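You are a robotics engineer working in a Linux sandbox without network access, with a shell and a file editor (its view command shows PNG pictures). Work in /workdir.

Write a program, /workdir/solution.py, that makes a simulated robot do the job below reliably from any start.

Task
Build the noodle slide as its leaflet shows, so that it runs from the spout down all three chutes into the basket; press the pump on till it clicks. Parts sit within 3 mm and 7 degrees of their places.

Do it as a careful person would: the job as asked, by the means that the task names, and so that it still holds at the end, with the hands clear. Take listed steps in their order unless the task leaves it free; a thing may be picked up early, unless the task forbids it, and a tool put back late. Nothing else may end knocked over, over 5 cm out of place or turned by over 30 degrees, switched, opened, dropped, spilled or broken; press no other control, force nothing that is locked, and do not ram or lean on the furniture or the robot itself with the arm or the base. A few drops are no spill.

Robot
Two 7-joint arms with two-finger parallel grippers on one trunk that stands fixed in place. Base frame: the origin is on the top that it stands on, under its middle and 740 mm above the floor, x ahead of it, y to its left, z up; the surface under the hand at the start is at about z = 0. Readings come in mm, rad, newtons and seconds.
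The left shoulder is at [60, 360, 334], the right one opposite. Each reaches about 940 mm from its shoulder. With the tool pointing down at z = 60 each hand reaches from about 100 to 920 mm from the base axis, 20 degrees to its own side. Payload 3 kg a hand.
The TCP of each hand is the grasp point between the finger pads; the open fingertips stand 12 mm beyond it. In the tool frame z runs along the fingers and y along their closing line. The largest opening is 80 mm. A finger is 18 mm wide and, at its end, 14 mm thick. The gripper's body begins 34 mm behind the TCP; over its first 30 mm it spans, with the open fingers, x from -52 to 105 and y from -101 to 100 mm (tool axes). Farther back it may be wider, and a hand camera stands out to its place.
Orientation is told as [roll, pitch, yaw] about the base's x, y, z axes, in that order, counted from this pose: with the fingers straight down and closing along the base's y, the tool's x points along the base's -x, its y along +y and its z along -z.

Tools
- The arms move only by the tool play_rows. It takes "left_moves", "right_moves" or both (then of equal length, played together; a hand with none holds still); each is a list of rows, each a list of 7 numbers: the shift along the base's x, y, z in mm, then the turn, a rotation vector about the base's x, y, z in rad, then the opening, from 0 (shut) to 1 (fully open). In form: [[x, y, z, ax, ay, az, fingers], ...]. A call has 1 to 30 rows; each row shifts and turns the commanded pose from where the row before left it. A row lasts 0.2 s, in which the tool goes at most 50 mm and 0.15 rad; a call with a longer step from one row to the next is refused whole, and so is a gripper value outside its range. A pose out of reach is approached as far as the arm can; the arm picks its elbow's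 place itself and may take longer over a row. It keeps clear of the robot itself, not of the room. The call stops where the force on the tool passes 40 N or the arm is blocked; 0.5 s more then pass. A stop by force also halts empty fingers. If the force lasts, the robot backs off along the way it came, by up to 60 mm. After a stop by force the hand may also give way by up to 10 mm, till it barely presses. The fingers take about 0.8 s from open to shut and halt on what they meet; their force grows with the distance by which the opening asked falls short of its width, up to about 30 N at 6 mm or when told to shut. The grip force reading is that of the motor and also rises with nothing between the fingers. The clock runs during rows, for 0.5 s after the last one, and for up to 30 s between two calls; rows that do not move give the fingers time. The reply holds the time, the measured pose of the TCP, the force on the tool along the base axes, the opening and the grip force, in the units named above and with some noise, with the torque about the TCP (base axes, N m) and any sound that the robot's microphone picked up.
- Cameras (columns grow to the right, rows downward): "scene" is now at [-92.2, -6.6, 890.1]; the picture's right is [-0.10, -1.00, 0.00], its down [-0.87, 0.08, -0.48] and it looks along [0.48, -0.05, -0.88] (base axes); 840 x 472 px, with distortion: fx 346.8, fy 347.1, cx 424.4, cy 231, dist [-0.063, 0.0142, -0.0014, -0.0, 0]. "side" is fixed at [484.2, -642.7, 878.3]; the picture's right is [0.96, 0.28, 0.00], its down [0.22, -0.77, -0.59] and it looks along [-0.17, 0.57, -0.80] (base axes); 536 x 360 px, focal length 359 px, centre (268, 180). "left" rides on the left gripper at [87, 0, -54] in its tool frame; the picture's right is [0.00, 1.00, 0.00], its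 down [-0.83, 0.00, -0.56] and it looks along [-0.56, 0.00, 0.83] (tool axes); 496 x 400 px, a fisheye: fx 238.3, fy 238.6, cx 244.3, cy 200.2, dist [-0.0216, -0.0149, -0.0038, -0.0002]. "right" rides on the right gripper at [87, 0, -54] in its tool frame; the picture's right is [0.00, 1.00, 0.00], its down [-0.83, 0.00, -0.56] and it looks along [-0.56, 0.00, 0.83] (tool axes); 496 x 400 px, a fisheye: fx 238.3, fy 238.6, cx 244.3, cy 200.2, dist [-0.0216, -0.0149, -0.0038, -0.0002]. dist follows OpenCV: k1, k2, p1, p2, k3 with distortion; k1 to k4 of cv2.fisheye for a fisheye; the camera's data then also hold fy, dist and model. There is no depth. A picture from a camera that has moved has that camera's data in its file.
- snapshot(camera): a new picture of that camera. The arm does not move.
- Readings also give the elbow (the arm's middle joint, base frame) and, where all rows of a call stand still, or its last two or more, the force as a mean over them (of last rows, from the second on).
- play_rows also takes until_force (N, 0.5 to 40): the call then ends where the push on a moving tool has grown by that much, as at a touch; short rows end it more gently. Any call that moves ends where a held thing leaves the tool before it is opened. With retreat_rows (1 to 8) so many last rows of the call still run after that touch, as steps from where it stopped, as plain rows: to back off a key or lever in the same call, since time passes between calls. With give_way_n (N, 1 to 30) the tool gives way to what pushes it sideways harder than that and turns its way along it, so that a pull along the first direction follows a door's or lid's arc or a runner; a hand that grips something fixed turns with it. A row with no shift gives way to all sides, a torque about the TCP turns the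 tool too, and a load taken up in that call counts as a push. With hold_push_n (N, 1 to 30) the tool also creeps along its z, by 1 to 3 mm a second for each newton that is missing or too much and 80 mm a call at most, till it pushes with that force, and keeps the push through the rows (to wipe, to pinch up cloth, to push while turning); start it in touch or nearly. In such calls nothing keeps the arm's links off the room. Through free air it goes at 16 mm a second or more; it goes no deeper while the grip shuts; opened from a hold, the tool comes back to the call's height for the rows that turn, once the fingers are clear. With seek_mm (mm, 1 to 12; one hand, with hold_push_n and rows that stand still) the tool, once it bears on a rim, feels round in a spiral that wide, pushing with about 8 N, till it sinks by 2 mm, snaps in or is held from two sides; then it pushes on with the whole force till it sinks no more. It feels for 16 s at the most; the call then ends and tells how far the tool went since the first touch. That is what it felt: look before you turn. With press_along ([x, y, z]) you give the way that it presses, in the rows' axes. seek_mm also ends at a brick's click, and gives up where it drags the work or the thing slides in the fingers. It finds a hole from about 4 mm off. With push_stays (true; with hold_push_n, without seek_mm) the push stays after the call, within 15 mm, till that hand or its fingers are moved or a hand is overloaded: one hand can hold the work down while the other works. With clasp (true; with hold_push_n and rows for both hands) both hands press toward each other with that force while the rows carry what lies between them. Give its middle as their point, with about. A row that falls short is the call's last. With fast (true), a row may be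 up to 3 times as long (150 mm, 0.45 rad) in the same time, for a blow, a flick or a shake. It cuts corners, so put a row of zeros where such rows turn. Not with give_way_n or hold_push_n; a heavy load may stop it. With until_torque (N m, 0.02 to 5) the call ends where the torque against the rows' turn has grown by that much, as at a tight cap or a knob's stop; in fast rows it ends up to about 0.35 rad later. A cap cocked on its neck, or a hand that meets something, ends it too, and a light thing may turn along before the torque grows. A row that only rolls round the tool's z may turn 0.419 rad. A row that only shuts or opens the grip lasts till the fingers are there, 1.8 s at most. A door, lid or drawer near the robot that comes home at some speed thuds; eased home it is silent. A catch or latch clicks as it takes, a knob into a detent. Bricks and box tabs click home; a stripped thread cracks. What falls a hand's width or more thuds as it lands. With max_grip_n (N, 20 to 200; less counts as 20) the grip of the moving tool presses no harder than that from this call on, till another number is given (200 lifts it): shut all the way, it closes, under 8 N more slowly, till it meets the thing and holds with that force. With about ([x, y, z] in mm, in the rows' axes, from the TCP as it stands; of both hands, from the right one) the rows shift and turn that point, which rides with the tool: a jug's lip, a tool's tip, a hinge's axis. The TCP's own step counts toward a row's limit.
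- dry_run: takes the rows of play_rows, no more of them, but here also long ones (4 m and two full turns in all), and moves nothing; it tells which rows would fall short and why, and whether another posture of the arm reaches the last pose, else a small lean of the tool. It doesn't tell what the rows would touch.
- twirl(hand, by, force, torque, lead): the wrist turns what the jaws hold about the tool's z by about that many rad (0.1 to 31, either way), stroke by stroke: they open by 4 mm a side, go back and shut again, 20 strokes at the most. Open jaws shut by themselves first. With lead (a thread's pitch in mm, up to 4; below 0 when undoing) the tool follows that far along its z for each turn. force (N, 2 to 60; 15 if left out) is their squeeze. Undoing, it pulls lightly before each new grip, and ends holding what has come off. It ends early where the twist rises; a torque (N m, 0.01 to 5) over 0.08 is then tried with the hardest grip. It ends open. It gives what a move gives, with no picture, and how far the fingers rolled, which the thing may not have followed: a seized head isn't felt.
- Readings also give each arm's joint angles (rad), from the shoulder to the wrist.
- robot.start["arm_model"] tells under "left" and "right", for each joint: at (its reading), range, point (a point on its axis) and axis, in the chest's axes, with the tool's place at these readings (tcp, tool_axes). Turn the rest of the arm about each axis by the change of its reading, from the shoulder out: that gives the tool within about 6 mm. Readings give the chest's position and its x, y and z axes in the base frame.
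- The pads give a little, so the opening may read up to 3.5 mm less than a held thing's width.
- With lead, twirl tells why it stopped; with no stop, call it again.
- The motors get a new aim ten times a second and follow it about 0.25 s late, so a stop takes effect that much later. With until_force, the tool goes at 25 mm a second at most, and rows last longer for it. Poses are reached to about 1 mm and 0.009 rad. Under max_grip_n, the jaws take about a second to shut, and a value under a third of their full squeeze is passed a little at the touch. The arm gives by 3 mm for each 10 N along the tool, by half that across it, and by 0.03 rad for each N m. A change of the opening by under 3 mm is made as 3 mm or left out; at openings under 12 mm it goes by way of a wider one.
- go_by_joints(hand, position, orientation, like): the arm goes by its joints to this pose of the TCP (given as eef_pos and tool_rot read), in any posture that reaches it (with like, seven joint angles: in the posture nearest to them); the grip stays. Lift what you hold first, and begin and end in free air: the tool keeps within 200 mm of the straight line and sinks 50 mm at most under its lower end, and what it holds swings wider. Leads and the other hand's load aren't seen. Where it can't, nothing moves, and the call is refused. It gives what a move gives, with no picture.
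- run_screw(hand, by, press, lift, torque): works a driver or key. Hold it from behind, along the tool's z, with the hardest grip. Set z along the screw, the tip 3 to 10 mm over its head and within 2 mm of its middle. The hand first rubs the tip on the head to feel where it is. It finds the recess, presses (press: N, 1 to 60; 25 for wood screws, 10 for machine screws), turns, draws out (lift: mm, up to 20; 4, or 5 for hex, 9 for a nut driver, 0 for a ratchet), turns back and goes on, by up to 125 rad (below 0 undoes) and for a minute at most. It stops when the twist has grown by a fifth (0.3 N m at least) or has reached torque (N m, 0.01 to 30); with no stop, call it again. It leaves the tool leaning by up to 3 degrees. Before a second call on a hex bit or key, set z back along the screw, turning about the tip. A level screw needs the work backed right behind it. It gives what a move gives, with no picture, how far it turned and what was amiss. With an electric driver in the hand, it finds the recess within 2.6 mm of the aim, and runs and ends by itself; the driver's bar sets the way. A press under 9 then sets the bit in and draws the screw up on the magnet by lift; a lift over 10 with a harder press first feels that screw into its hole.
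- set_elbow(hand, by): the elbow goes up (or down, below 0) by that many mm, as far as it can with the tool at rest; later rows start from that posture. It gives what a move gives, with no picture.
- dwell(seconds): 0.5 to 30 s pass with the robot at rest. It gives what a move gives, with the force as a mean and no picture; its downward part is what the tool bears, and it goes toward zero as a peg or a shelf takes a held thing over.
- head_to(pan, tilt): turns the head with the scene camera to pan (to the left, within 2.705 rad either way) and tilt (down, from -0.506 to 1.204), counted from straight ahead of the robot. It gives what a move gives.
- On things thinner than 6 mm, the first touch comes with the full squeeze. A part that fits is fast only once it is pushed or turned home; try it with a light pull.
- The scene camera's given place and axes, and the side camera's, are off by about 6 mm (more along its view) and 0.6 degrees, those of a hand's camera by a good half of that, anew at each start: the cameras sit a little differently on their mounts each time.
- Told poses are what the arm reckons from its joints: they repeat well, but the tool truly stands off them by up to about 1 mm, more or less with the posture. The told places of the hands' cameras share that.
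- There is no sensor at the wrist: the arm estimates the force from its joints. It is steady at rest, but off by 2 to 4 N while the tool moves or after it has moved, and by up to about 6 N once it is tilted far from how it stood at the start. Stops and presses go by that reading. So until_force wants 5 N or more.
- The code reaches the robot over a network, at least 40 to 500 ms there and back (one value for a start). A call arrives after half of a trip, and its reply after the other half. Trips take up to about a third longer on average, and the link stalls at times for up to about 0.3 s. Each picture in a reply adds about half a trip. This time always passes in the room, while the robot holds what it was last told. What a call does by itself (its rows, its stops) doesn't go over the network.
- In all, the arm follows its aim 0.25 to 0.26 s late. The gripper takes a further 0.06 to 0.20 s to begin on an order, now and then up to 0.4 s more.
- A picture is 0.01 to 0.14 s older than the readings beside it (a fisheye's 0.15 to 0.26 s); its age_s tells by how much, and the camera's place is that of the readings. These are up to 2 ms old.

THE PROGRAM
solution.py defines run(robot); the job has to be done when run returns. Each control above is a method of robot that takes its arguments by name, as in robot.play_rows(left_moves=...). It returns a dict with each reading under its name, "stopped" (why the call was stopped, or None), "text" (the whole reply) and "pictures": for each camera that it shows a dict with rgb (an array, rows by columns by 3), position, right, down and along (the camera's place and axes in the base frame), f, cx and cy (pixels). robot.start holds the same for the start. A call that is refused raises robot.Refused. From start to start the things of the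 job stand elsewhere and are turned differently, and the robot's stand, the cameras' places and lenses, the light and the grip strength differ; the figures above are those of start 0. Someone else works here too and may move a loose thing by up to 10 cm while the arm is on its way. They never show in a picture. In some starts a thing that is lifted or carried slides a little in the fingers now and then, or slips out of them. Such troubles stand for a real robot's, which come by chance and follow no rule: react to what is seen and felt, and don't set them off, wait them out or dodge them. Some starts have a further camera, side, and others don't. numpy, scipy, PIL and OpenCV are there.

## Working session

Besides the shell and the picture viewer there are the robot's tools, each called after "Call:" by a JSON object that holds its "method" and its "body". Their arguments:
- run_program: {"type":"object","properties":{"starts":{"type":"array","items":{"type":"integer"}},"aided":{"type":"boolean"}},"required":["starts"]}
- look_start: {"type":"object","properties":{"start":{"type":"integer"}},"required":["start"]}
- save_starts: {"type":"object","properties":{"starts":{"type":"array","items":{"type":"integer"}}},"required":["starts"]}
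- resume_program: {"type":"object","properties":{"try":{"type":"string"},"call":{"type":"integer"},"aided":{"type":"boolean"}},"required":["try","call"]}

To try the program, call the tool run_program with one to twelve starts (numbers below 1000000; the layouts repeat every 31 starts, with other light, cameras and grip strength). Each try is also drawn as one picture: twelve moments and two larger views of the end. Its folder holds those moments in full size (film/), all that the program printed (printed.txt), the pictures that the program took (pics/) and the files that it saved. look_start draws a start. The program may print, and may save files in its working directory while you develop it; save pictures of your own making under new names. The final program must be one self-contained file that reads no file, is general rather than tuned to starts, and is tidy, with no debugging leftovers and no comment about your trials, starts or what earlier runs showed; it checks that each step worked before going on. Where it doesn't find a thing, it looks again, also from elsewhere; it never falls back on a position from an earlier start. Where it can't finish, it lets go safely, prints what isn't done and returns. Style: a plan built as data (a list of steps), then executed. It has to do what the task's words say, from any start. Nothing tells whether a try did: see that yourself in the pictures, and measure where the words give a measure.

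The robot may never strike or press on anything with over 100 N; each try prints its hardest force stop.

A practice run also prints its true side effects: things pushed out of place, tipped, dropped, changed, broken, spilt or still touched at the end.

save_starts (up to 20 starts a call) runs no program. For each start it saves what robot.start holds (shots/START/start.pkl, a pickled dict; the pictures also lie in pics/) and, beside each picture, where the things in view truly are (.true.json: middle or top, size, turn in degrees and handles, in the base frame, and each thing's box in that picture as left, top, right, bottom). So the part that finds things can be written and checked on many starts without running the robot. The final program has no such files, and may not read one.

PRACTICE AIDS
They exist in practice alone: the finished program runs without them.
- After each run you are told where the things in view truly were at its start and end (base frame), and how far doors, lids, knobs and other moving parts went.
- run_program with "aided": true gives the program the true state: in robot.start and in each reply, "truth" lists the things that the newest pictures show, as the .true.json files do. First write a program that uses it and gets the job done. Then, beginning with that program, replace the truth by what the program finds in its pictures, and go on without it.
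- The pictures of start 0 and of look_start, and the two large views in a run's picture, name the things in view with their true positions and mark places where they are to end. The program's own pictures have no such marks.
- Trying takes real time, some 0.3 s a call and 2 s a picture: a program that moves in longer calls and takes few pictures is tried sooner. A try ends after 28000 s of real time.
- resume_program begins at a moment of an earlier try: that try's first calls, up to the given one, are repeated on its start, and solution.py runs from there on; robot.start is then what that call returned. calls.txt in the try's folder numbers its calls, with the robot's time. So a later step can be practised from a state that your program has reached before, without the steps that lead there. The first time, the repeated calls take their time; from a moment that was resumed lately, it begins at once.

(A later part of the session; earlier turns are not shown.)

```bash
cd /workdir; cat src/c_arm.py src/d_colours.py src/d_views.py
```

```text
# ---------------------------------------------------------------------------
# The robot's own shape and kinematics
# ---------------------------------------------------------------------------

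MAX_OPENING = 80.0
CAMERA_ON_TOOL = frame(Y, [-0.5623, 0.0, 0.8269], [86.6, 0.0, -53.4])

# Boxes in the tool frame, as (lowest corner, highest corner).
PALM_BOXES = np.array([
    [[-20, -101, -60], [20, 101, -34]],
    [[-30, -102, -110], [30, 102, -52]],
    [[-52, -19, -83], [-28, 19, -44]],
    [[-46, -46, -250], [46, 46, -105]],
    [[-32, -92, -162], [32, 100, -105]],
    [[28, -7, -98], [84, 7, -66]],
    [[75, -15, -82], [112, 15, -46]],
], float)
CAMERA_BOXES = [5, 6]
FINGER_BOXES = np.array([
    [[-9, 0, -7], [9, 14.5, 12]],
    [[-10, 3, -17], [10, 21, -7]],
    [[-10.5, 4, -35], [10.5, 26.5, -17]],
], float)
HAND_EXTENT = np.array([[[-52, -102, -250], [112, 102, 12]]], float)
PAD_MIDDLE = 2.0
FAR = 25.0              # gaps count up to here


@functools.lru_cache
def hand_boxes(opening):
    one = FINGER_BOXES + Y * opening / 2
    other = one.copy()
    other[:, :, 1] = -one[:, ::-1, 1]
    return np.concatenate([PALM_BOXES, one, other])


def box_corners(boxes):
    return np.concatenate([list(itertools.product(*box.T)) for box in boxes])


@functools.cache
def hand_skin(opening):
    """Points on the hand's faces."""
    points = []
    for low, high in hand_boxes(opening):
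        grid = np.array(list(itertools.product(*(np.linspace(a, b, int((b - a) / 8) + 2) for a, b in zip(low, high)))))
        points.append(grid[((grid == low) | (grid == high)).any(axis=1)])
    return np.concatenate(points)


def box_distances(points, boxes):
    """How far each point is from the nearest box."""
    points = np.ascontiguousarray(points.T)
    outside = np.maximum(np.maximum(boxes[:, 0, :, None] - points, points - boxes[:, 1, :, None]), 0)
    return np.sqrt((outside * outside).sum(axis=1).min(axis=0))


class Cloud:
    """Points, kept in small clusters so that those near a hand are quickly found."""

    def __init__(self, points):
        self.tree = cKDTree(points)
        self.clusters = points[np.pad(self.tree.indices, (0, -len(points) % 24), "edge")].reshape(-1, 24, 3)
        self.centres = self.clusters.mean(axis=1)
        self.radii = np.linalg.norm(self.clusters - self.centres[:, None], axis=2).max(axis=1)

    def gap(self, tool, opening):
        """The gap to a hand, up to FAR."""
        axes, place, boxes = tool[:3, :3], place_of(tool), hand_boxes(opening)
        near = box_distances((self.centres - place) @ axes, HAND_EXTENT) - self.radii < FAR
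        distances, radii = box_distances((self.centres[near] - place) @ axes, boxes), self.radii[near]
        points = self.clusters[near][distances - radii < (distances + radii).min(initial=FAR)].reshape(-1, 3)
        return box_distances((points - place) @ axes, boxes).min(initial=FAR)


class Arm:
    """Kinematics of one arm, for many postures at once, and balls that enclose its links."""

    def __init__(self, start, side):
        model = start["arm_model"][side]
        chest = shift(start["chest position"])
        chest[:3, :3] = np.transpose(start["chest axes"])
        self.at = np.array(model["at"])
        self.low, self.high = np.transpose(model["range"])
        self.points = apply(chest, model["point"])
        self.axes = unit(np.array(model["axis"]) @ chest[:3, :3].T)
        self.tool = chest @ frame(model["tool_axes"][0], model["tool_axes"][2], model["tcp"])
        self.shoulder = self.points[1]
        self.sense = np.sign(self.axes[0, 2])
        self.twists = np.zeros((7, 4, 4))
        self.twists[:, :3, :3] = np.cross(np.eye(3), self.axes[:, None])
        self.twists[:, :3, 3] = np.cross(self.points, self.axes)
        self._enclose_links()

    def _enclose_links(self):
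        _, shoulder, bend, elbow, wrist, _, flange = self.points
        _, pitch2, _, pitch4, roll5, pitch6, _ = self.axes
        upper = unit(bend - shoulder)
        fore = roll5 * np.sign(roll5 @ (wrist - elbow))
        along = self.tool[:3, 2]
        balls = [(0, shoulder - Z * d, 62) for d in (280, 235, 190, 145, 100)]
        pedestal = len(balls)
        balls += [(0, shoulder - pitch2 * d, 60) for d in (20, 75)]
        balls += [(1, shoulder + pitch2 * d, 60) for d in (20, 75)]
        balls += [(1, shoulder + upper * d, 60) for d in (110, 170)]
        balls += [(2, bend - upper * d, 57) for d in (90, 40)]
        balls += [(2, elbow + pitch4 * d, 55) for d in (15, 60)]
        balls += [(3, elbow - pitch4 * d, 55) for d in (15, 60)]
        balls += [(3, wrist - fore * d, 58) for d in (330, 280)]
        balls += [(4, wrist - fore * a + pitch6 * b, r) for a, b, r in
                  ((220, 0, 60), (175, 45, 50), (120, 80, 36), (70, 88, 36), (0, 45, 58), (0, 78, 54))]
        balls += [(5, wrist, 52), (5, flange - along * 100, 52), (5, flange - along * 140, 52)]
        balls += [(6, flange - along * 40, 48)]
        self.ball_link = np.array([b[0] for b in balls])
        self.ball_centre = np.array([[*b[1], 1.0] for b in balls])
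        self.ball_radius = np.array([b[2] for b in balls], float)
        self.berth = self.ball_radius + np.where(np.arange(len(balls)) < pedestal, 41, 10)  # the robot keeps this off

    def links(self, q):
        """How each link has moved since the model's readings: (postures, 7, 4, 4)."""
        angle = (np.atleast_2d(q) - self.at)[:, :, None, None]
        moved = np.eye(4) + np.sin(angle) * self.twists + (1 - np.cos(angle)) * (self.twists @ self.twists)
        for i in range(1, 7):
            moved[:, i] = moved[:, i - 1] @ moved[:, i]
        return moved

    def tools(self, q):
        return self.links(q)[:, 6] @ self.tool

    def balls(self, q):
        return (self.links(q)[:, self.ball_link, :3] @ self.ball_centre[:, :, None])[..., 0]

    def solve(self, q, goals, rounds):
        """Least joint motion from q towards tool poses; also tells which were reached."""
        q = np.array(np.atleast_2d(q), float)
        lever = 250.0
        for k in range(rounds + 1):
            moved = self.links(q)
            tool = moved[:, 6] @ self.tool
            twist = Rotation.from_matrix(goals[..., :3, :3] @ tool[:, :3, :3].transpose(0, 2, 1)).as_rotvec()
            error = np.hstack([(goals[..., :3, 3] - tool[:, :3, 3]) / lever, twist])
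            size = np.linalg.norm(error, axis=1, keepdims=True)
            if k == rounds or size.max() < 1e-3:
                break
            axes = (moved[:, :, :3, :3] @ self.axes[:, :, None])[..., 0]
            points = (moved[:, :, :3, :3] @ self.points[:, :, None])[..., 0] + moved[:, :, :3, 3]
            J = np.concatenate([np.cross(axes, tool[:, None, :3, 3] - points) / lever, axes], axis=2)
            error *= np.minimum(1, 0.5 / (size + 1e-9))
            for _ in range(2):
                normal = J.transpose(0, 2, 1) @ J + 2e-3 * np.eye(6)
                step = (J @ np.linalg.solve(normal, error[:, :, None]))[..., 0]
                pinned = ((q >= self.high) & (step > 0)) | ((q <= self.low) & (step < 0))
                if not pinned.any():
                    break
                J = J * ~pinned[:, :, None]
            q = np.clip(q + step, self.low, self.high)
        return q, size[:, 0] < 5e-3

    def follow(self, q, poses):
        """The postures in which the arm goes through the poses, or None where it can't."""
        postures = []
        for pose in poses:
            (q,), (reached,) = self.solve(q, pose, 5)
            if not reached or self.slack(q) < 0.03:
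                return None
            postures.append(q)
        return np.array(postures)

    def postures(self, goals, swings=(0.0, -0.6, 0.6, -1.2, 1.2)):
        """Postures with the elbow swung to either side: (goals, swings, 7), and which reach."""
        goals = np.repeat(np.reshape(goals, (-1, 4, 4)), len(swings), axis=0)
        swing = np.resize(swings, len(goals))
        flange = goals[:, :3, 3] - 200 * goals[:, :3, 2] - self.shoulder
        bearing = np.arctan2(flange[:, 1], flange[:, 0])
        far = np.clip((np.hypot(flange[:, 0], flange[:, 1]) - 300) / 450, 0, 1)
        yaw = np.arctan2(-goals[:, 1, 0] - goals[:, 0, 1], goals[:, 1, 1] - goals[:, 0, 0])
        middle = (self.low[6] + self.high[6]) / 2
        roll = middle + wrap(self.sense * (bearing - yaw) - middle, 2 * np.pi)
        seeds = np.column_stack([self.sense * bearing + 0.9 * swing, 0.2 + 0.6 * far + 0.3 * np.abs(swing),
                                 -swing, 2.6 - 1.3 * far, 0.7 * swing, np.full(len(goals), 1.0), roll])
        q, reached = self.solve(np.clip(seeds, self.low, self.high), goals, 30)
        return q.reshape(-1, len(swings), 7), reached.reshape(-1, len(swings))

    def slack(self, q):
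        """How far the tightest joint is from its end, in rad."""
        return np.minimum(q - self.low, self.high - q).min(axis=-1)


# ---------------------------------------------------------------------------
# Pictures
# ---------------------------------------------------------------------------

def ramp(value, low, high):
    return np.clip((value - low) / (high - low), 0, 1)


def colour_maps(rgb):
    """How well each pixel fits each colour. The wooden top in the picture sets the white balance."""
    r, g, b = np.moveaxis(np.log(cv2.GaussianBlur(rgb, (0, 0), 0.6) + 8), -1, 0)
    red, blue = r - g, b - g
    wood = (red > 0.08) & (red < 0.5) & (blue < -0.22) & (blue > -0.55)
    light = g - np.median(g[g > 3])
    if wood.mean() > 0.05:
        red = red - np.clip(np.median(red[wood]) - 0.235, -0.08, 0.08)
        blue = blue - np.clip(np.median(blue[wood]) + 0.35, -0.08, 0.08)
        light = g - np.median(g[wood])
    cool, orange = blue - red, red + 0.3 * blue
    green = ramp(red + 0.5 * blue, -0.08, -0.18) * ramp(red, 0.13, 0.05) * ramp(blue, -0.1, -0.25)
    neutral = ramp(cool, 0.2, 0.05) * (1 - green)
    scarlet = ramp(red, 0.42, 0.6)
    ringed = ndimage.binary_fill_holes(cv2.dilate(np.uint8(red > 0.42), np.ones((3, 3))))
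    return {"green": green,
            "pale": green * ramp(red, -0.25, -0.1),
            "blue": ramp(cool, 0.05, 0.35) * ramp(blue, -0.05, 0.08),
            "red": np.maximum(scarlet, cv2.erode(np.float32(ringed), np.ones((5, 5)))),
            "yellow": ramp(blue, -0.55, -0.75) * ramp(orange, 0.04, -0.02) * ramp(red, 0.05, 0.12),
            "straw": ramp(blue, -0.42, -0.52) * ramp(orange, -0.02, 0.03) * ramp(red, 0.5, 0.42),
            "dark": neutral * ramp(cool, -0.45, -0.3) * ramp(light, 0.2, -0.15),
            "white": neutral * ramp(cool, -0.52, -0.32) * ramp(light, -0.3, 0.0),
            "any": np.zeros_like(red)}


def sample(image, pixels):
    """The image's values at fractional pixels, of any array shape."""
    flat = np.asarray(pixels, np.float32).reshape(-1, 2)
    width = 4096
    padded = np.resize(flat, (len(flat) // width + 1, width, 2)) if len(flat) > width else flat[None]
    values = cv2.remap(image, padded, None, cv2.INTER_LINEAR, borderMode=cv2.BORDER_REPLICATE)
    return values.reshape(-1, *image.shape[2:])[:len(flat)].reshape(pixels.shape[:-1] + image.shape[2:])


def box_depth(eye, rays, boxes):
    """How far unit rays go till they meet one of the boxes."""
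    depth = np.full(len(rays), np.inf)
    for box in boxes:
        reach = (box - eye)[:, None] / (rays + 1e-9)
        enter, leave = reach.min(axis=0).max(axis=1), reach.max(axis=0).min(axis=1)
        depth = np.where((enter < leave) & (enter > 0), np.minimum(depth, enter), depth)
    return depth


def ball_depth(eye, rays, centres, radii):
    """How far unit rays go till they meet one of the balls."""
    offsets = centres - eye
    along = rays @ offsets.T
    inside = radii ** 2 - np.sum(offsets ** 2, axis=1) + along ** 2
    met = (inside > 0) & (along > 0)
    return np.where(met, along - np.sqrt(np.abs(inside)), np.inf).min(axis=1, initial=np.inf)


class View:
    """A picture, where it was taken from, and what the robot itself hides in it."""

    def __init__(self, picture, told, mount, hands, balls, pads):
        self.rgb = np.asarray(picture["rgb"], np.float32)
        self.told, self.mount = told, mount
        self.hands, self.balls, self.pads = hands, balls, pads
        self.focal = np.array([picture["f"], picture.get("fy", picture["f"])])
        self.centre = np.array([picture["cx"], picture["cy"]]) - 0.5
        self.fisheye = picture.get("model") == "fisheye"
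        self.distortion = np.array(picture.get("dist", np.zeros(5)), float)
        self.colours = colour_maps(self.rgb)
        self._robot_depth = None

    @property
    def pose(self):
        return self.told @ self.mount

    @property
    def eye(self):
        return place_of(self.pose)

    def pixels(self, points):
        pose = self.pose
        x, y, z = np.moveaxis((points - place_of(pose)) @ pose[:3, :3], -1, 0)
        k = self.distortion
        if self.fisheye:
            r = np.hypot(x, y) + 1e-9
            t = np.arctan2(r, z)
            t2 = np.minimum(t * t, 1.7)
            scale = t * (1 + t2 * (k[0] + t2 * (k[1] + t2 * (k[2] + t2 * k[3])))) / r
            u, v = x * scale, y * scale
        else:
            a, b = x / np.maximum(z, 1.0), y / np.maximum(z, 1.0)
            r2 = np.minimum(a * a + b * b, 4.0)
            scale = 1 + r2 * (k[0] + r2 * (k[1] + r2 * k[4]))
            u = a * scale + 2 * k[2] * a * b + k[3] * (r2 + 2 * a * a)
            v = b * scale + 2 * k[3] * a * b + k[2] * (r2 + 2 * b * b)
        return np.stack([u, v], axis=-1) * self.focal + self.centre

    def rays(self, pixels):
        """Unit rays through pixels, in the base frame."""
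        matrix = np.array([[self.focal[0], 0, self.centre[0]], [0, self.focal[1], self.centre[1]], [0, 0, 1]])
        undistort = cv2.fisheye.undistortPoints if self.fisheye else cv2.undistortPoints
        flat = undistort(np.asarray(pixels, float).reshape(-1, 1, 2), matrix, self.distortion)[:, 0]
        return unit(np.column_stack([flat, np.ones(len(flat))])) @ self.pose[:3, :3].T

    def _depth_of_robot(self):
        height, width = self.rgb.shape[:2]
        grid = np.stack(np.meshgrid(np.arange(0, width, 3), np.arange(0, height, 3)), axis=-1)
        rays = self.rays(grid)
        depth = ball_depth(self.eye, rays, self.balls[:, :3], self.balls[:, 3])
        for tool, boxes in self.hands:
            depth = np.minimum(depth, box_depth(apply(inv(tool), self.eye), rays @ tool[:3, :3], boxes))
        depth = np.minimum(depth, 1e5).reshape(grid.shape[:2]).astype(np.float32)
        if self.fisheye:
            depth[np.linalg.norm(grid - self.centre, axis=-1) > 1.0 * self.focal[0]] = 0
        depth[[0, -1]] = depth[:, [0, -1]] = 0
        return cv2.erode(depth, np.ones((3, 3)))

    def shows(self, points, pixels):
        """Which points are in the picture and not behind the robot."""
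        if self._robot_depth is None:
            self._robot_depth = self._depth_of_robot()
        cell = np.clip(np.round(pixels / 3).astype(int), 0, np.array(self._robot_depth.shape[::-1]) - 1)
        return np.linalg.norm(points - self.eye, axis=-1) < self._robot_depth[cell[..., 1], cell[..., 0]]
```

```bash
cd /workdir; cat src/e_fit.py src/f_find.py src/g_rig.py
```

```text
# ---------------------------------------------------------------------------
# Fitting a shape's edges to pictures
# ---------------------------------------------------------------------------

CONVINCING = 0.16     # the least likeness at which a thing counts as seen
GAMMA = 2.2           # blur is even only in linear light
DEBUG = False  #DEV


@dataclass(eq=False)
class Thing:
    kind: "Kind"
    pose: np.ndarray
    views: list = field(default_factory=list)       # pictures that show it where it now is
    clicked: bool = False

    @property
    def middle(self):
        return apply(self.pose, self.kind.mesh.middle)

    @property
    def skin(self):
        return apply(self.pose, self.kind.mesh.skin)


def hidden_by(things, eye, points):
    """Which points lie behind one of the things."""
    distance = np.linalg.norm(points - eye, axis=1)
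    rays = (points - eye) / distance[:, None]
    hidden = np.zeros(len(points), bool)
    for thing in things:
        offset, radius = thing.middle - eye, thing.kind.mesh.radius
        along = rays @ offset
        near = (offset @ offset - along ** 2 < radius ** 2) & (along - radius < distance) & ~hidden
        if near.any():
            depth = thing.kind.mesh.depth(apply(inv(thing.pose), eye), rays[near] @ thing.pose[:3, :3])
            hidden[near] = depth < distance[near] - 2.0
    return hidden


@dataclass
class Edges:
    """A thing's visible edge samples in one view, and where the picture has edges near them."""
    points: np.ndarray
    across: np.ndarray      # px that a sample moves across its edge for a shift of 1 mm
    length: np.ndarray      # px of edge that it stands for
    offset: np.ndarray      # px to the edge in the picture
    merit: np.ndarray


def match_edges(view, thing, others, reach):
    """Looks up to reach px to both sides of each visible edge sample."""
    mesh, pose, eye = thing.kind.mesh, thing.pose, view.eye
    own_eye = apply(inv(pose), eye)
    facing = np.einsum("nkj,nj->nk", mesh.edge_faces, mesh.edge_points - own_eye) < 0
    outline = facing[:, 0] != facing[:, 1]
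    index = np.flatnonzero(outline | (facing[:, 0] & mesh.edge_sharp))
    if thing not in view.pads:
        points = apply(pose, mesh.edge_points[index])
        index = index[view.shows(points, view.pixels(points))]
    stride = len(index) // 600 + 1
    index = index[::stride]
    distance = np.linalg.norm(mesh.edge_points[index] - own_eye, axis=1)
    rays = (mesh.edge_points[index] - own_eye) / distance[:, None]
    across = np.cross(rays, mesh.edge_spans[index])
    length = np.linalg.norm(across, axis=1) * stride * view.focal[0] / distance
    across = unit(across) * np.sign(np.sum(across * mesh.edge_faces[index].sum(axis=1), axis=1))[:, None]
    points = apply(pose, mesh.edge_points[index])
    keep = (mesh.depth(own_eye, unit(rays + across * 1e-4)) > distance - 1.5) & ~hidden_by(others, eye, points)
    if keep.sum() < 8:
        return None
    index, points, distance, length = index[keep], points[keep], distance[keep], length[keep]
    across = across[keep] @ pose[:3, :3].T
    middle = view.pixels(points)
    stroke = view.pixels(points + across * (distance / view.focal[0])[:, None]) - middle
    steps = np.arange(-round(2 * reach) - 5, round(2 * reach) + 6) / 2
    line = middle[:, None] + stroke[:, None] * steps[:, None]
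    rgb, match = sample(view.rgb, line), np.zeros(line.shape[:2])
    for colour in np.unique(mesh.edge_colours[index]):
        own = mesh.edge_colours[index] == colour
        match[own] = sample(view.colours[COLOURS[colour]], line[own])
    light = rgb ** GAMMA / 255
    slope = np.linalg.norm(light[:, 5:-3] - light[:, 3:-5], axis=2)
    contrast = np.linalg.norm(rgb[:, 5:-3] - rgb[:, 3:-5], axis=2) / (rgb[:, 4:-4].mean(axis=2) + 40)
    drop = (match[:, :-8] + match[:, 2:-6] - match[:, 6:-2] - match[:, 8:]) / 2
    merit = contrast / (contrast + 0.15) * (0.6 + 0.6 * drop * outline[index, None])
    peak = (slope[:, 1:-1] >= slope[:, :-2]) & (slope[:, 1:-1] > slope[:, 2:])
    merit = merit[:, 1:-1] * peak
    steps = steps[5:-5]
    best = np.argmax(merit * (1 - 0.5 * (steps / reach) ** 2), axis=1)
    row = np.arange(len(best))
    before, at, after = (slope[row, best + k] for k in range(3))
    offset = steps[best] + np.clip(0.25 * (after - before) / (2 * at - before - after + 1e-6), -0.3, 0.3)
    return Edges(points, across * (view.focal[0] / distance)[:, None], length, offset, merit[row, best])


def stiffness(pose, about, sigmas):
    """Weights that tie a pose to a guess: three sigmas in mm, three in degrees, along the axes of about."""
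    lever = np.cross(np.eye(3), place_of(about) - place_of(pose))
    rows = np.block([[np.eye(3), -lever], [np.zeros((3, 3)), np.eye(3)]])
    rows = np.kron(np.eye(2), about[:3, :3].T) @ rows
    rows /= (np.array(sigmas) * np.repeat([1, np.pi / 180], 3))[:, None]
    return rows.T @ rows


def fit(things, views, others=(), reaches=(4, 3, 2, 2), ties=None, mounts=()):
    """Moves the things (and the camera mounts that are given) till their edges meet those in the views.

    ties maps a thing to a pose that is guessed for it and the stiffness of that guess."""
    size = 6 * (len(things) + len(mounts))
    for reach in reaches:
        rows, offsets, weights = [np.zeros((0, size))], [np.zeros(0)], [np.zeros(0)]
        for view, thing in [(v, t) for v in views for t in (*things, *(v.pads if mounts else ()))]:
            edges = match_edges(view, thing, [t for t in (*things, *others) if t is not thing], reach)
            if edges is None:
                continue
            J = np.zeros((len(edges.points), size))
            if thing in things:
                k = things.index(thing)
                J[:, 6 * k:6 * k + 6] = np.hstack([edges.across, np.cross(edges.points - place_of(thing.pose), edges.across)])
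            for k, mount in enumerate(mounts, len(things)):
                if mount is view.mount:
                    axes = view.pose[:3, :3]
                    J[:, 6 * k:6 * k + 6] = -np.hstack([edges.across @ axes, np.cross(edges.points - view.eye, edges.across) @ axes])
            rows.append(J)
            offsets.append(edges.offset)
            weights.append(edges.merit * edges.length / max(1.0, edges.length.sum() / 250))
        J, offset, weight = np.concatenate(rows), np.concatenate(offsets), np.concatenate(weights)
        tied = np.diag(np.resize([0.05] * 3 + [20.0] * 3, size))
        pull = np.zeros(size)
        guesses = [(thing.pose, *(ties or {}).get(thing, (thing.pose, np.zeros((6, 6))))) for thing in things]
        guesses += [(mount, np.eye(4), stiffness(mount, mount, [2, 2, 5, 0.3, 0.3, 0.3])) for mount in mounts]
        for k, (now, guess, stiff) in enumerate(guesses):
            tied[6 * k:6 * k + 6, 6 * k:6 * k + 6] += stiff
            pull[6 * k:6 * k + 6] = stiff @ step_between(now, guess)
        step = np.zeros(size)
        for tolerance in (0.7 * reach, 0.4 * reach, 0.25 * reach):
            w = weight / (1 + ((offset - J @ step) / tolerance) ** 2)
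            step = np.linalg.solve(J.T @ (J * w[:, None]) + tied, J.T @ (w * offset) + pull)
        for k, thing in enumerate(things):
            thing.pose = nudged(thing.pose, step[6 * k:6 * k + 6])
        for k, mount in enumerate(mounts, len(things)):
            mount[:] = mount @ nudged(np.eye(4), step[6 * k:6 * k + 6])


def edge_support(thing, views, others=()):
    """How well the pictures bear out the thing's edges, from 0 to about 0.7."""
    found = [e for e in (match_edges(v, thing, others, 2) for v in views) if e is not None]
    if not found:
        return 0.0
    return (sum(np.sum(e.length * e.merit / (1 + (e.offset / 0.7) ** 2)) for e in found)
            / sum(e.length.sum() for e in found))


# ---------------------------------------------------------------------------
# Finding things: colour proposes poses, edges decide
# ---------------------------------------------------------------------------

def colour_vote(views, colour, points, known):
    """The share of the views in which each point has the colour, leaving out what known things account for."""
    total, count = np.zeros(len(points)), np.full(len(points), 0.3)
    for view in views:
        free = np.ones(view.rgb.shape[:2], np.float32)
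        for skin in (thing.skin for thing in known if thing.kind.colour == colour):
            outline = view.pixels(skin)
            outline = outline[view.shows(skin, outline)]
            if len(outline):
                cv2.fillConvexPoly(free, cv2.convexHull(np.int32(outline.round())), 0)
        pixels = view.pixels(points)
        shown = view.shows(points, pixels) * sample(free, pixels)
        total += sample(view.colours[colour], pixels) * shown
        count += shown
    return total / count


@functools.cache
def templates(kind):
    """The kind at rest in many ways: the cell size, and for each way a pose, cells on it and cells beside it."""
    mesh, found = kind.mesh, []
    cell = max(5.0, mesh.radius / 20)
    for roll, pitch in kind.attitudes:
        turns = 1 if kind.round_body and pitch % 180 == 0 else 16 if mesh.radius < 60 else 36
        for yaw in kind.yaws or np.arange(turns) * 360 / turns:
            pose = turn(Z, yaw) @ turn(Y, pitch) @ turn(X, roll) @ shift(-mesh.middle)
            pose = shift(0, 0, BASIN_FLOOR - apply(pose, mesh.corners)[:, 2].min()) @ pose
            skin = apply(pose, mesh.skin)
            on = np.unique(np.round(skin[skin[:, 2] < kind.band] / cell).astype(int), axis=0)
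            half = np.abs(on[:, :2]).max() + 3
            footprint = np.zeros((2 * half + 1,) * 2, bool)
            footprint[on[:, 0] + half, on[:, 1] + half] = True
            away = ndimage.distance_transform_edt(~ndimage.binary_fill_holes(footprint))
            ring = np.argwhere((away > 0.9) & (away < 2.3)) - half
            spread = np.arange(120)
            beside = np.column_stack([ring[spread * len(ring) // 120], on[spread * 7919 % len(on), 2]])
            found.append((pose, on[spread * len(on) // 120], beside))
    return cell, *(np.array(column) for column in zip(*found))


@functools.cache
def square_ends(kind):
    """A round part's socket and peg, which alone tell how it is turned."""
    sheets = [("any", socket())] + [("any", peg(kind.top))] * bool(kind.top)
    return Kind("ends", "any", Mesh(*sheets, spacing=1.5))


def nearest_views(views, point, count):
    seen = [v for v in views if v.shows(point, v.pixels(point))]
    return sorted(seen, key=lambda v: np.linalg.norm(v.eye - point) / v.focal[0])[:count]


def likeness(thing, views, others):
    """How well edges and colours bear out the thing; 0 where it is not in view."""
    mesh, fills = thing.kind.mesh, []
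    for colour, patch in mesh.patches.items():
        own = patch[::len(patch) // 60 + 1]
        points = apply(thing.pose, own)
        total = count = 0.0
        for view in views:
            pixels, eye = view.pixels(points), apply(inv(thing.pose), view.eye)
            shown = view.shows(points, pixels) & ~hidden_by(others, view.eye, points)
            shown &= mesh.depth(eye, unit(own - eye)) > np.linalg.norm(own - eye, axis=1) - 12
            total += sample(view.colours[colour], pixels)[shown].sum()
            count += shown.sum()
        if colour == thing.kind.colour:
            main = ramp(total / (count + 4), 0.1, 0.5)
        if count > 5 and colour != "any":
            fills.append(ramp(total / count, -0.3, 0.4))
    return edge_support(thing, views, others) * main * np.mean(fills or 0)


def overlaps(thing, other):
    """Whether much of the thing would lie in the other, or under the leaflet."""
    axes = 2 if other.kind is LEAFLET else 3
    return np.mean(cKDTree(other.skin[:, :axes]).query(thing.skin[::3, :axes], distance_upper_bound=5)[0] < 5) > 0.3


def upright_tie(thing, z, give):
    """Ties a thing to standing straight at a height, within so many mm."""
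    guess = upright(*place_of(thing.pose)[:2], z, yaw_of(thing.pose))
    return {thing: (guess, stiffness(thing.pose, guess, [100, 100, give, 0.05, 0.05, 100]))}


def best_fit(kind, guesses, views, others, reaches):
    """The guessed pose that fits best once it is refined, as (likeness, thing)."""
    tried = []
    for pose in guesses:
        thing = Thing(kind, pose)
        fit([thing], views, others, reaches, None if kind in PARTS else upright_tie(thing, 0, 0.05))
        tried.append((likeness(thing, views, others), thing))
    return max(tried, key=lambda entry: entry[0])


def settle_peg(thing, views, others):
    """Turns a round part about its axis to where its peg and socket fit the views best. Tells how well they do."""
    ends, angles = square_ends(thing.kind), np.arange(0, 90, 5)
    support = [edge_support(Thing(ends, thing.pose @ turn(Z, a)), views, [thing, *others]) for a in angles]
    smooth = ndimage.gaussian_filter1d(support, 0.8, mode="wrap")
    if smooth.max() > 0.08:
        thing.pose = thing.pose @ turn(Z, wrap(angles[smooth.argmax()], 90))
    return smooth.max()


def find(kind, views, known, low, high, wanted):
    """Up to so many things of a kind, other than the known ones, between two corners on the table."""
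    cell, poses, on, beside = templates(kind)
    margin = np.abs(beside[..., :2]).max()
    xs, ys = (np.arange(a - margin * cell, b + (margin + 1) * cell, cell) for a, b in zip(low, high))
    grid = np.stack(np.meshgrid(xs, ys, np.arange(on[..., 2].max() + 1) * cell, indexing="ij"), axis=-1)
    coarse = grid[1::3, 1::3, ::2]
    rough = colour_vote(views, kind.colour, coarse.reshape(-1, 3), known).reshape(coarse.shape[:3])
    likely = cv2.resize(np.uint8(ndimage.maximum_filter(rough.max(axis=2), 3) > 0.2), grid.shape[1::-1]) > 0
    vote = np.zeros(grid.shape[:3], np.float32)
    vote[likely] = colour_vote(views, kind.colour, grid[likely].reshape(-1, 3), known).reshape(-1, grid.shape[2])
    for thing in known:
        cells = np.round((thing.skin - grid[0, 0, 0]) / cell).astype(int)
        vote[tuple(cells[((cells >= 0) & (cells < vote.shape)).all(axis=1)].T)] = -1
    vote[ndimage.minimum_filter(vote, 3) < 0] = 0
    spots = np.argwhere(vote.max(axis=2)[margin:-margin, margin:-margin] > (0.4 if kind in PARTS else -1)) + margin
    strides = np.array(vote.strides) // vote.itemsize
    index, flat = (spots @ strides[:2])[:, None], vote.ravel()
    scores = np.array([flat[index + a].mean(axis=1) - flat[index + b].mean(axis=1)
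                       for a, b in zip(on @ strides, beside @ strides)])
    places = grid[spots[:, 0], spots[:, 1], 0]
    found, steepest = [], max(tilt_of(pose) for pose in poses) + 15
    for _ in range(wanted + 5):
        if scores.max(initial=0) < 0.12 or sum(score > 1.5 * CONVINCING for score, _ in found) == wanted:
            break
        near = np.linalg.norm(places - places[scores.max(axis=0).argmax()], axis=1) < 12 + kind.mesh.radius / 5
        local = np.where(near, scores, 0)
        guesses = [shift(places[local[k].argmax()]) @ poses[k] for k in np.argsort(-local.max(axis=1))[:14]]
        scores[:, near] = 0
        close = nearest_views(views, apply(guesses[0], kind.mesh.middle), 7)
        others = known + [thing for _, thing in found]
        _, thing = best_fit(kind, guesses, close, others, (1.4 * cell, cell, 3))
        rivals = [thing.pose] + [thing.pose @ rival for rival in kind.rivals if tilt_of(thing.pose @ rival) < steepest]
        score, thing = best_fit(kind, rivals, close, others, (cell, 4, 3, 2, 2))
        DEBUG and print('   ',kind.name,round(local.max(),2),round(score,2),thing.middle.round(),len(close))  #DEV
        if score > CONVINCING and len(close) >= min(2, len(views)) and not any(overlaps(thing, other) for other in others):
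            thing.views = close
            found.append((score, thing))
            scores[:, cKDTree(thing.skin[:, :2]).query(places[:, :2])[0] < 8] = 0
    return [thing for _, thing in sorted(found, key=lambda entry: -entry[0])[:wanted]]


# ---------------------------------------------------------------------------
# The robot's controls
# ---------------------------------------------------------------------------

SIDE = {"left": 1, "right": -1}
OTHER = {"left": "right", "right": "left"}


class Trouble(Exception):
    """Something did not go as planned."""


class Rig:
    """The robot, in terms of poses and views."""

    def __init__(self, robot):
        self.robot, self.state = robot, dict(robot.start)
        self.arms = {hand: Arm(robot.start, hand) for hand in SIDE}
        self.mounts = {camera: np.eye(4) for camera in ("scene", *SIDE)}
        self.asked = dict.fromkeys(SIDE, MAX_OPENING)
        self.last_moved = "left"
        self.sounds = []

    def call(self, control, **arguments):
        try:
            reply = getattr(self.robot, control)(**arguments)
        except self.robot.Refused as refusal:
            raise Trouble(f"{control} was refused: {refusal}") from None
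        if control != "snapshot":
            self.state.update(reply)
        if "heard" in reply:
            self.sounds.append(str(reply["heard"]))
        return reply

    def tool(self, hand):
        pose = shift(self.state[f"{hand}_eef_pos"])
        pose[:3, :3] = Rotation.from_euler("xyz", self.state[f"{hand}_tool_rot"]).as_matrix()
        return pose @ FINGERS_DOWN

    def posture(self, hand):
        return np.array(self.state[f"{hand}_joint angles"])

    def width(self, hand):
        return self.state[f"{hand}_grip_width"]

    def force(self, hand):  #DEV
        return np.array(self.state[f"{hand}_wrist_force"])  #DEV
  #DEV
    def rows(self, hand, poses):
        fingers = min(1.0, self.asked[hand] / MAX_OPENING)
        return [[*step_between(a, b).tolist(), fingers] for a, b in zip([self.tool(hand), *poses], poses)]

    def play(self, hand, poses, **options):
        """Goes through the poses, one to a row. Returns the last reply."""
        rows, self.last_moved = self.rows(hand, poses), hand
        for first in range(0, len(rows), 30):
            reply = self.call("play_rows", **{f"{hand}_moves": rows[first:first + 30]}, **options)
            if reply["stopped"]:
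                break
        return reply

    def slide(self, hand, goal, mm=30.0, **options):
        """Goes straight to a pose, by so many mm a row. Returns why it stopped short, or None."""
        return self.play(hand, poses_between(self.tool(hand), goal, mm, mm / 300) + [goal], **options)["stopped"]

    def settle(self, hand, goal):
        """Goes to a pose close by, and corrects what it misses it by."""
        for _ in range(4):
            self.play(hand, [goal, goal])
            distance, angle = gap_between(self.tool(hand), goal)
            if distance < 0.6 and angle < 0.4:
                break

    def fingers(self, hand, opening):
        if opening != self.asked[hand]:
            self.asked[hand] = opening
            self.play(hand, [self.tool(hand)] * 2)

    def jump(self, hand, goal, posture):
        """Goes by the joints to a pose and posture. Tells whether the robot found a way."""
        angles = Rotation.from_matrix((goal @ FINGERS_DOWN)[:3, :3]).as_euler("xyz")
        try:
            return not self.call("go_by_joints", hand=hand, position=place_of(goal).tolist(), orientation=angles.tolist(),
                                 like=posture.tolist())["stopped"]
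        except Trouble:
            return False

    def look(self, camera):
        picture = self.call("snapshot", camera=camera)["pictures"][camera]
        hands, balls = [], [[[0, 0, 10, 60]]]       # the foot of the head's stand, and then the arms
        for hand, arm in self.arms.items():
            balls.append([[arm.shoulder[0] - back, arm.shoulder[1], 0, 88] for back in (0, 50, 100)])
            boxes = hand_boxes(self.width(hand))
            hands.append((self.tool(hand), np.delete(boxes, CAMERA_BOXES, axis=0) if hand == camera else boxes))
            seen = arm.ball_link < (4 if hand == camera else 7)
            balls.append(np.column_stack([arm.balls(self.posture(hand))[0], arm.ball_radius])[seen])
        told, pads = frame(picture["right"], picture["along"], picture["position"]), []
        if camera in SIDE:
            told = self.tool(camera) @ CAMERA_ON_TOOL
            pads = [Thing(PAD, self.tool(camera) @ turn(Z, a) @ shift(0, self.width(camera) / 2, 0)) for a in (0, 180)]
        return View(picture, told, self.mounts[camera], hands, np.concatenate(balls), pads)
```

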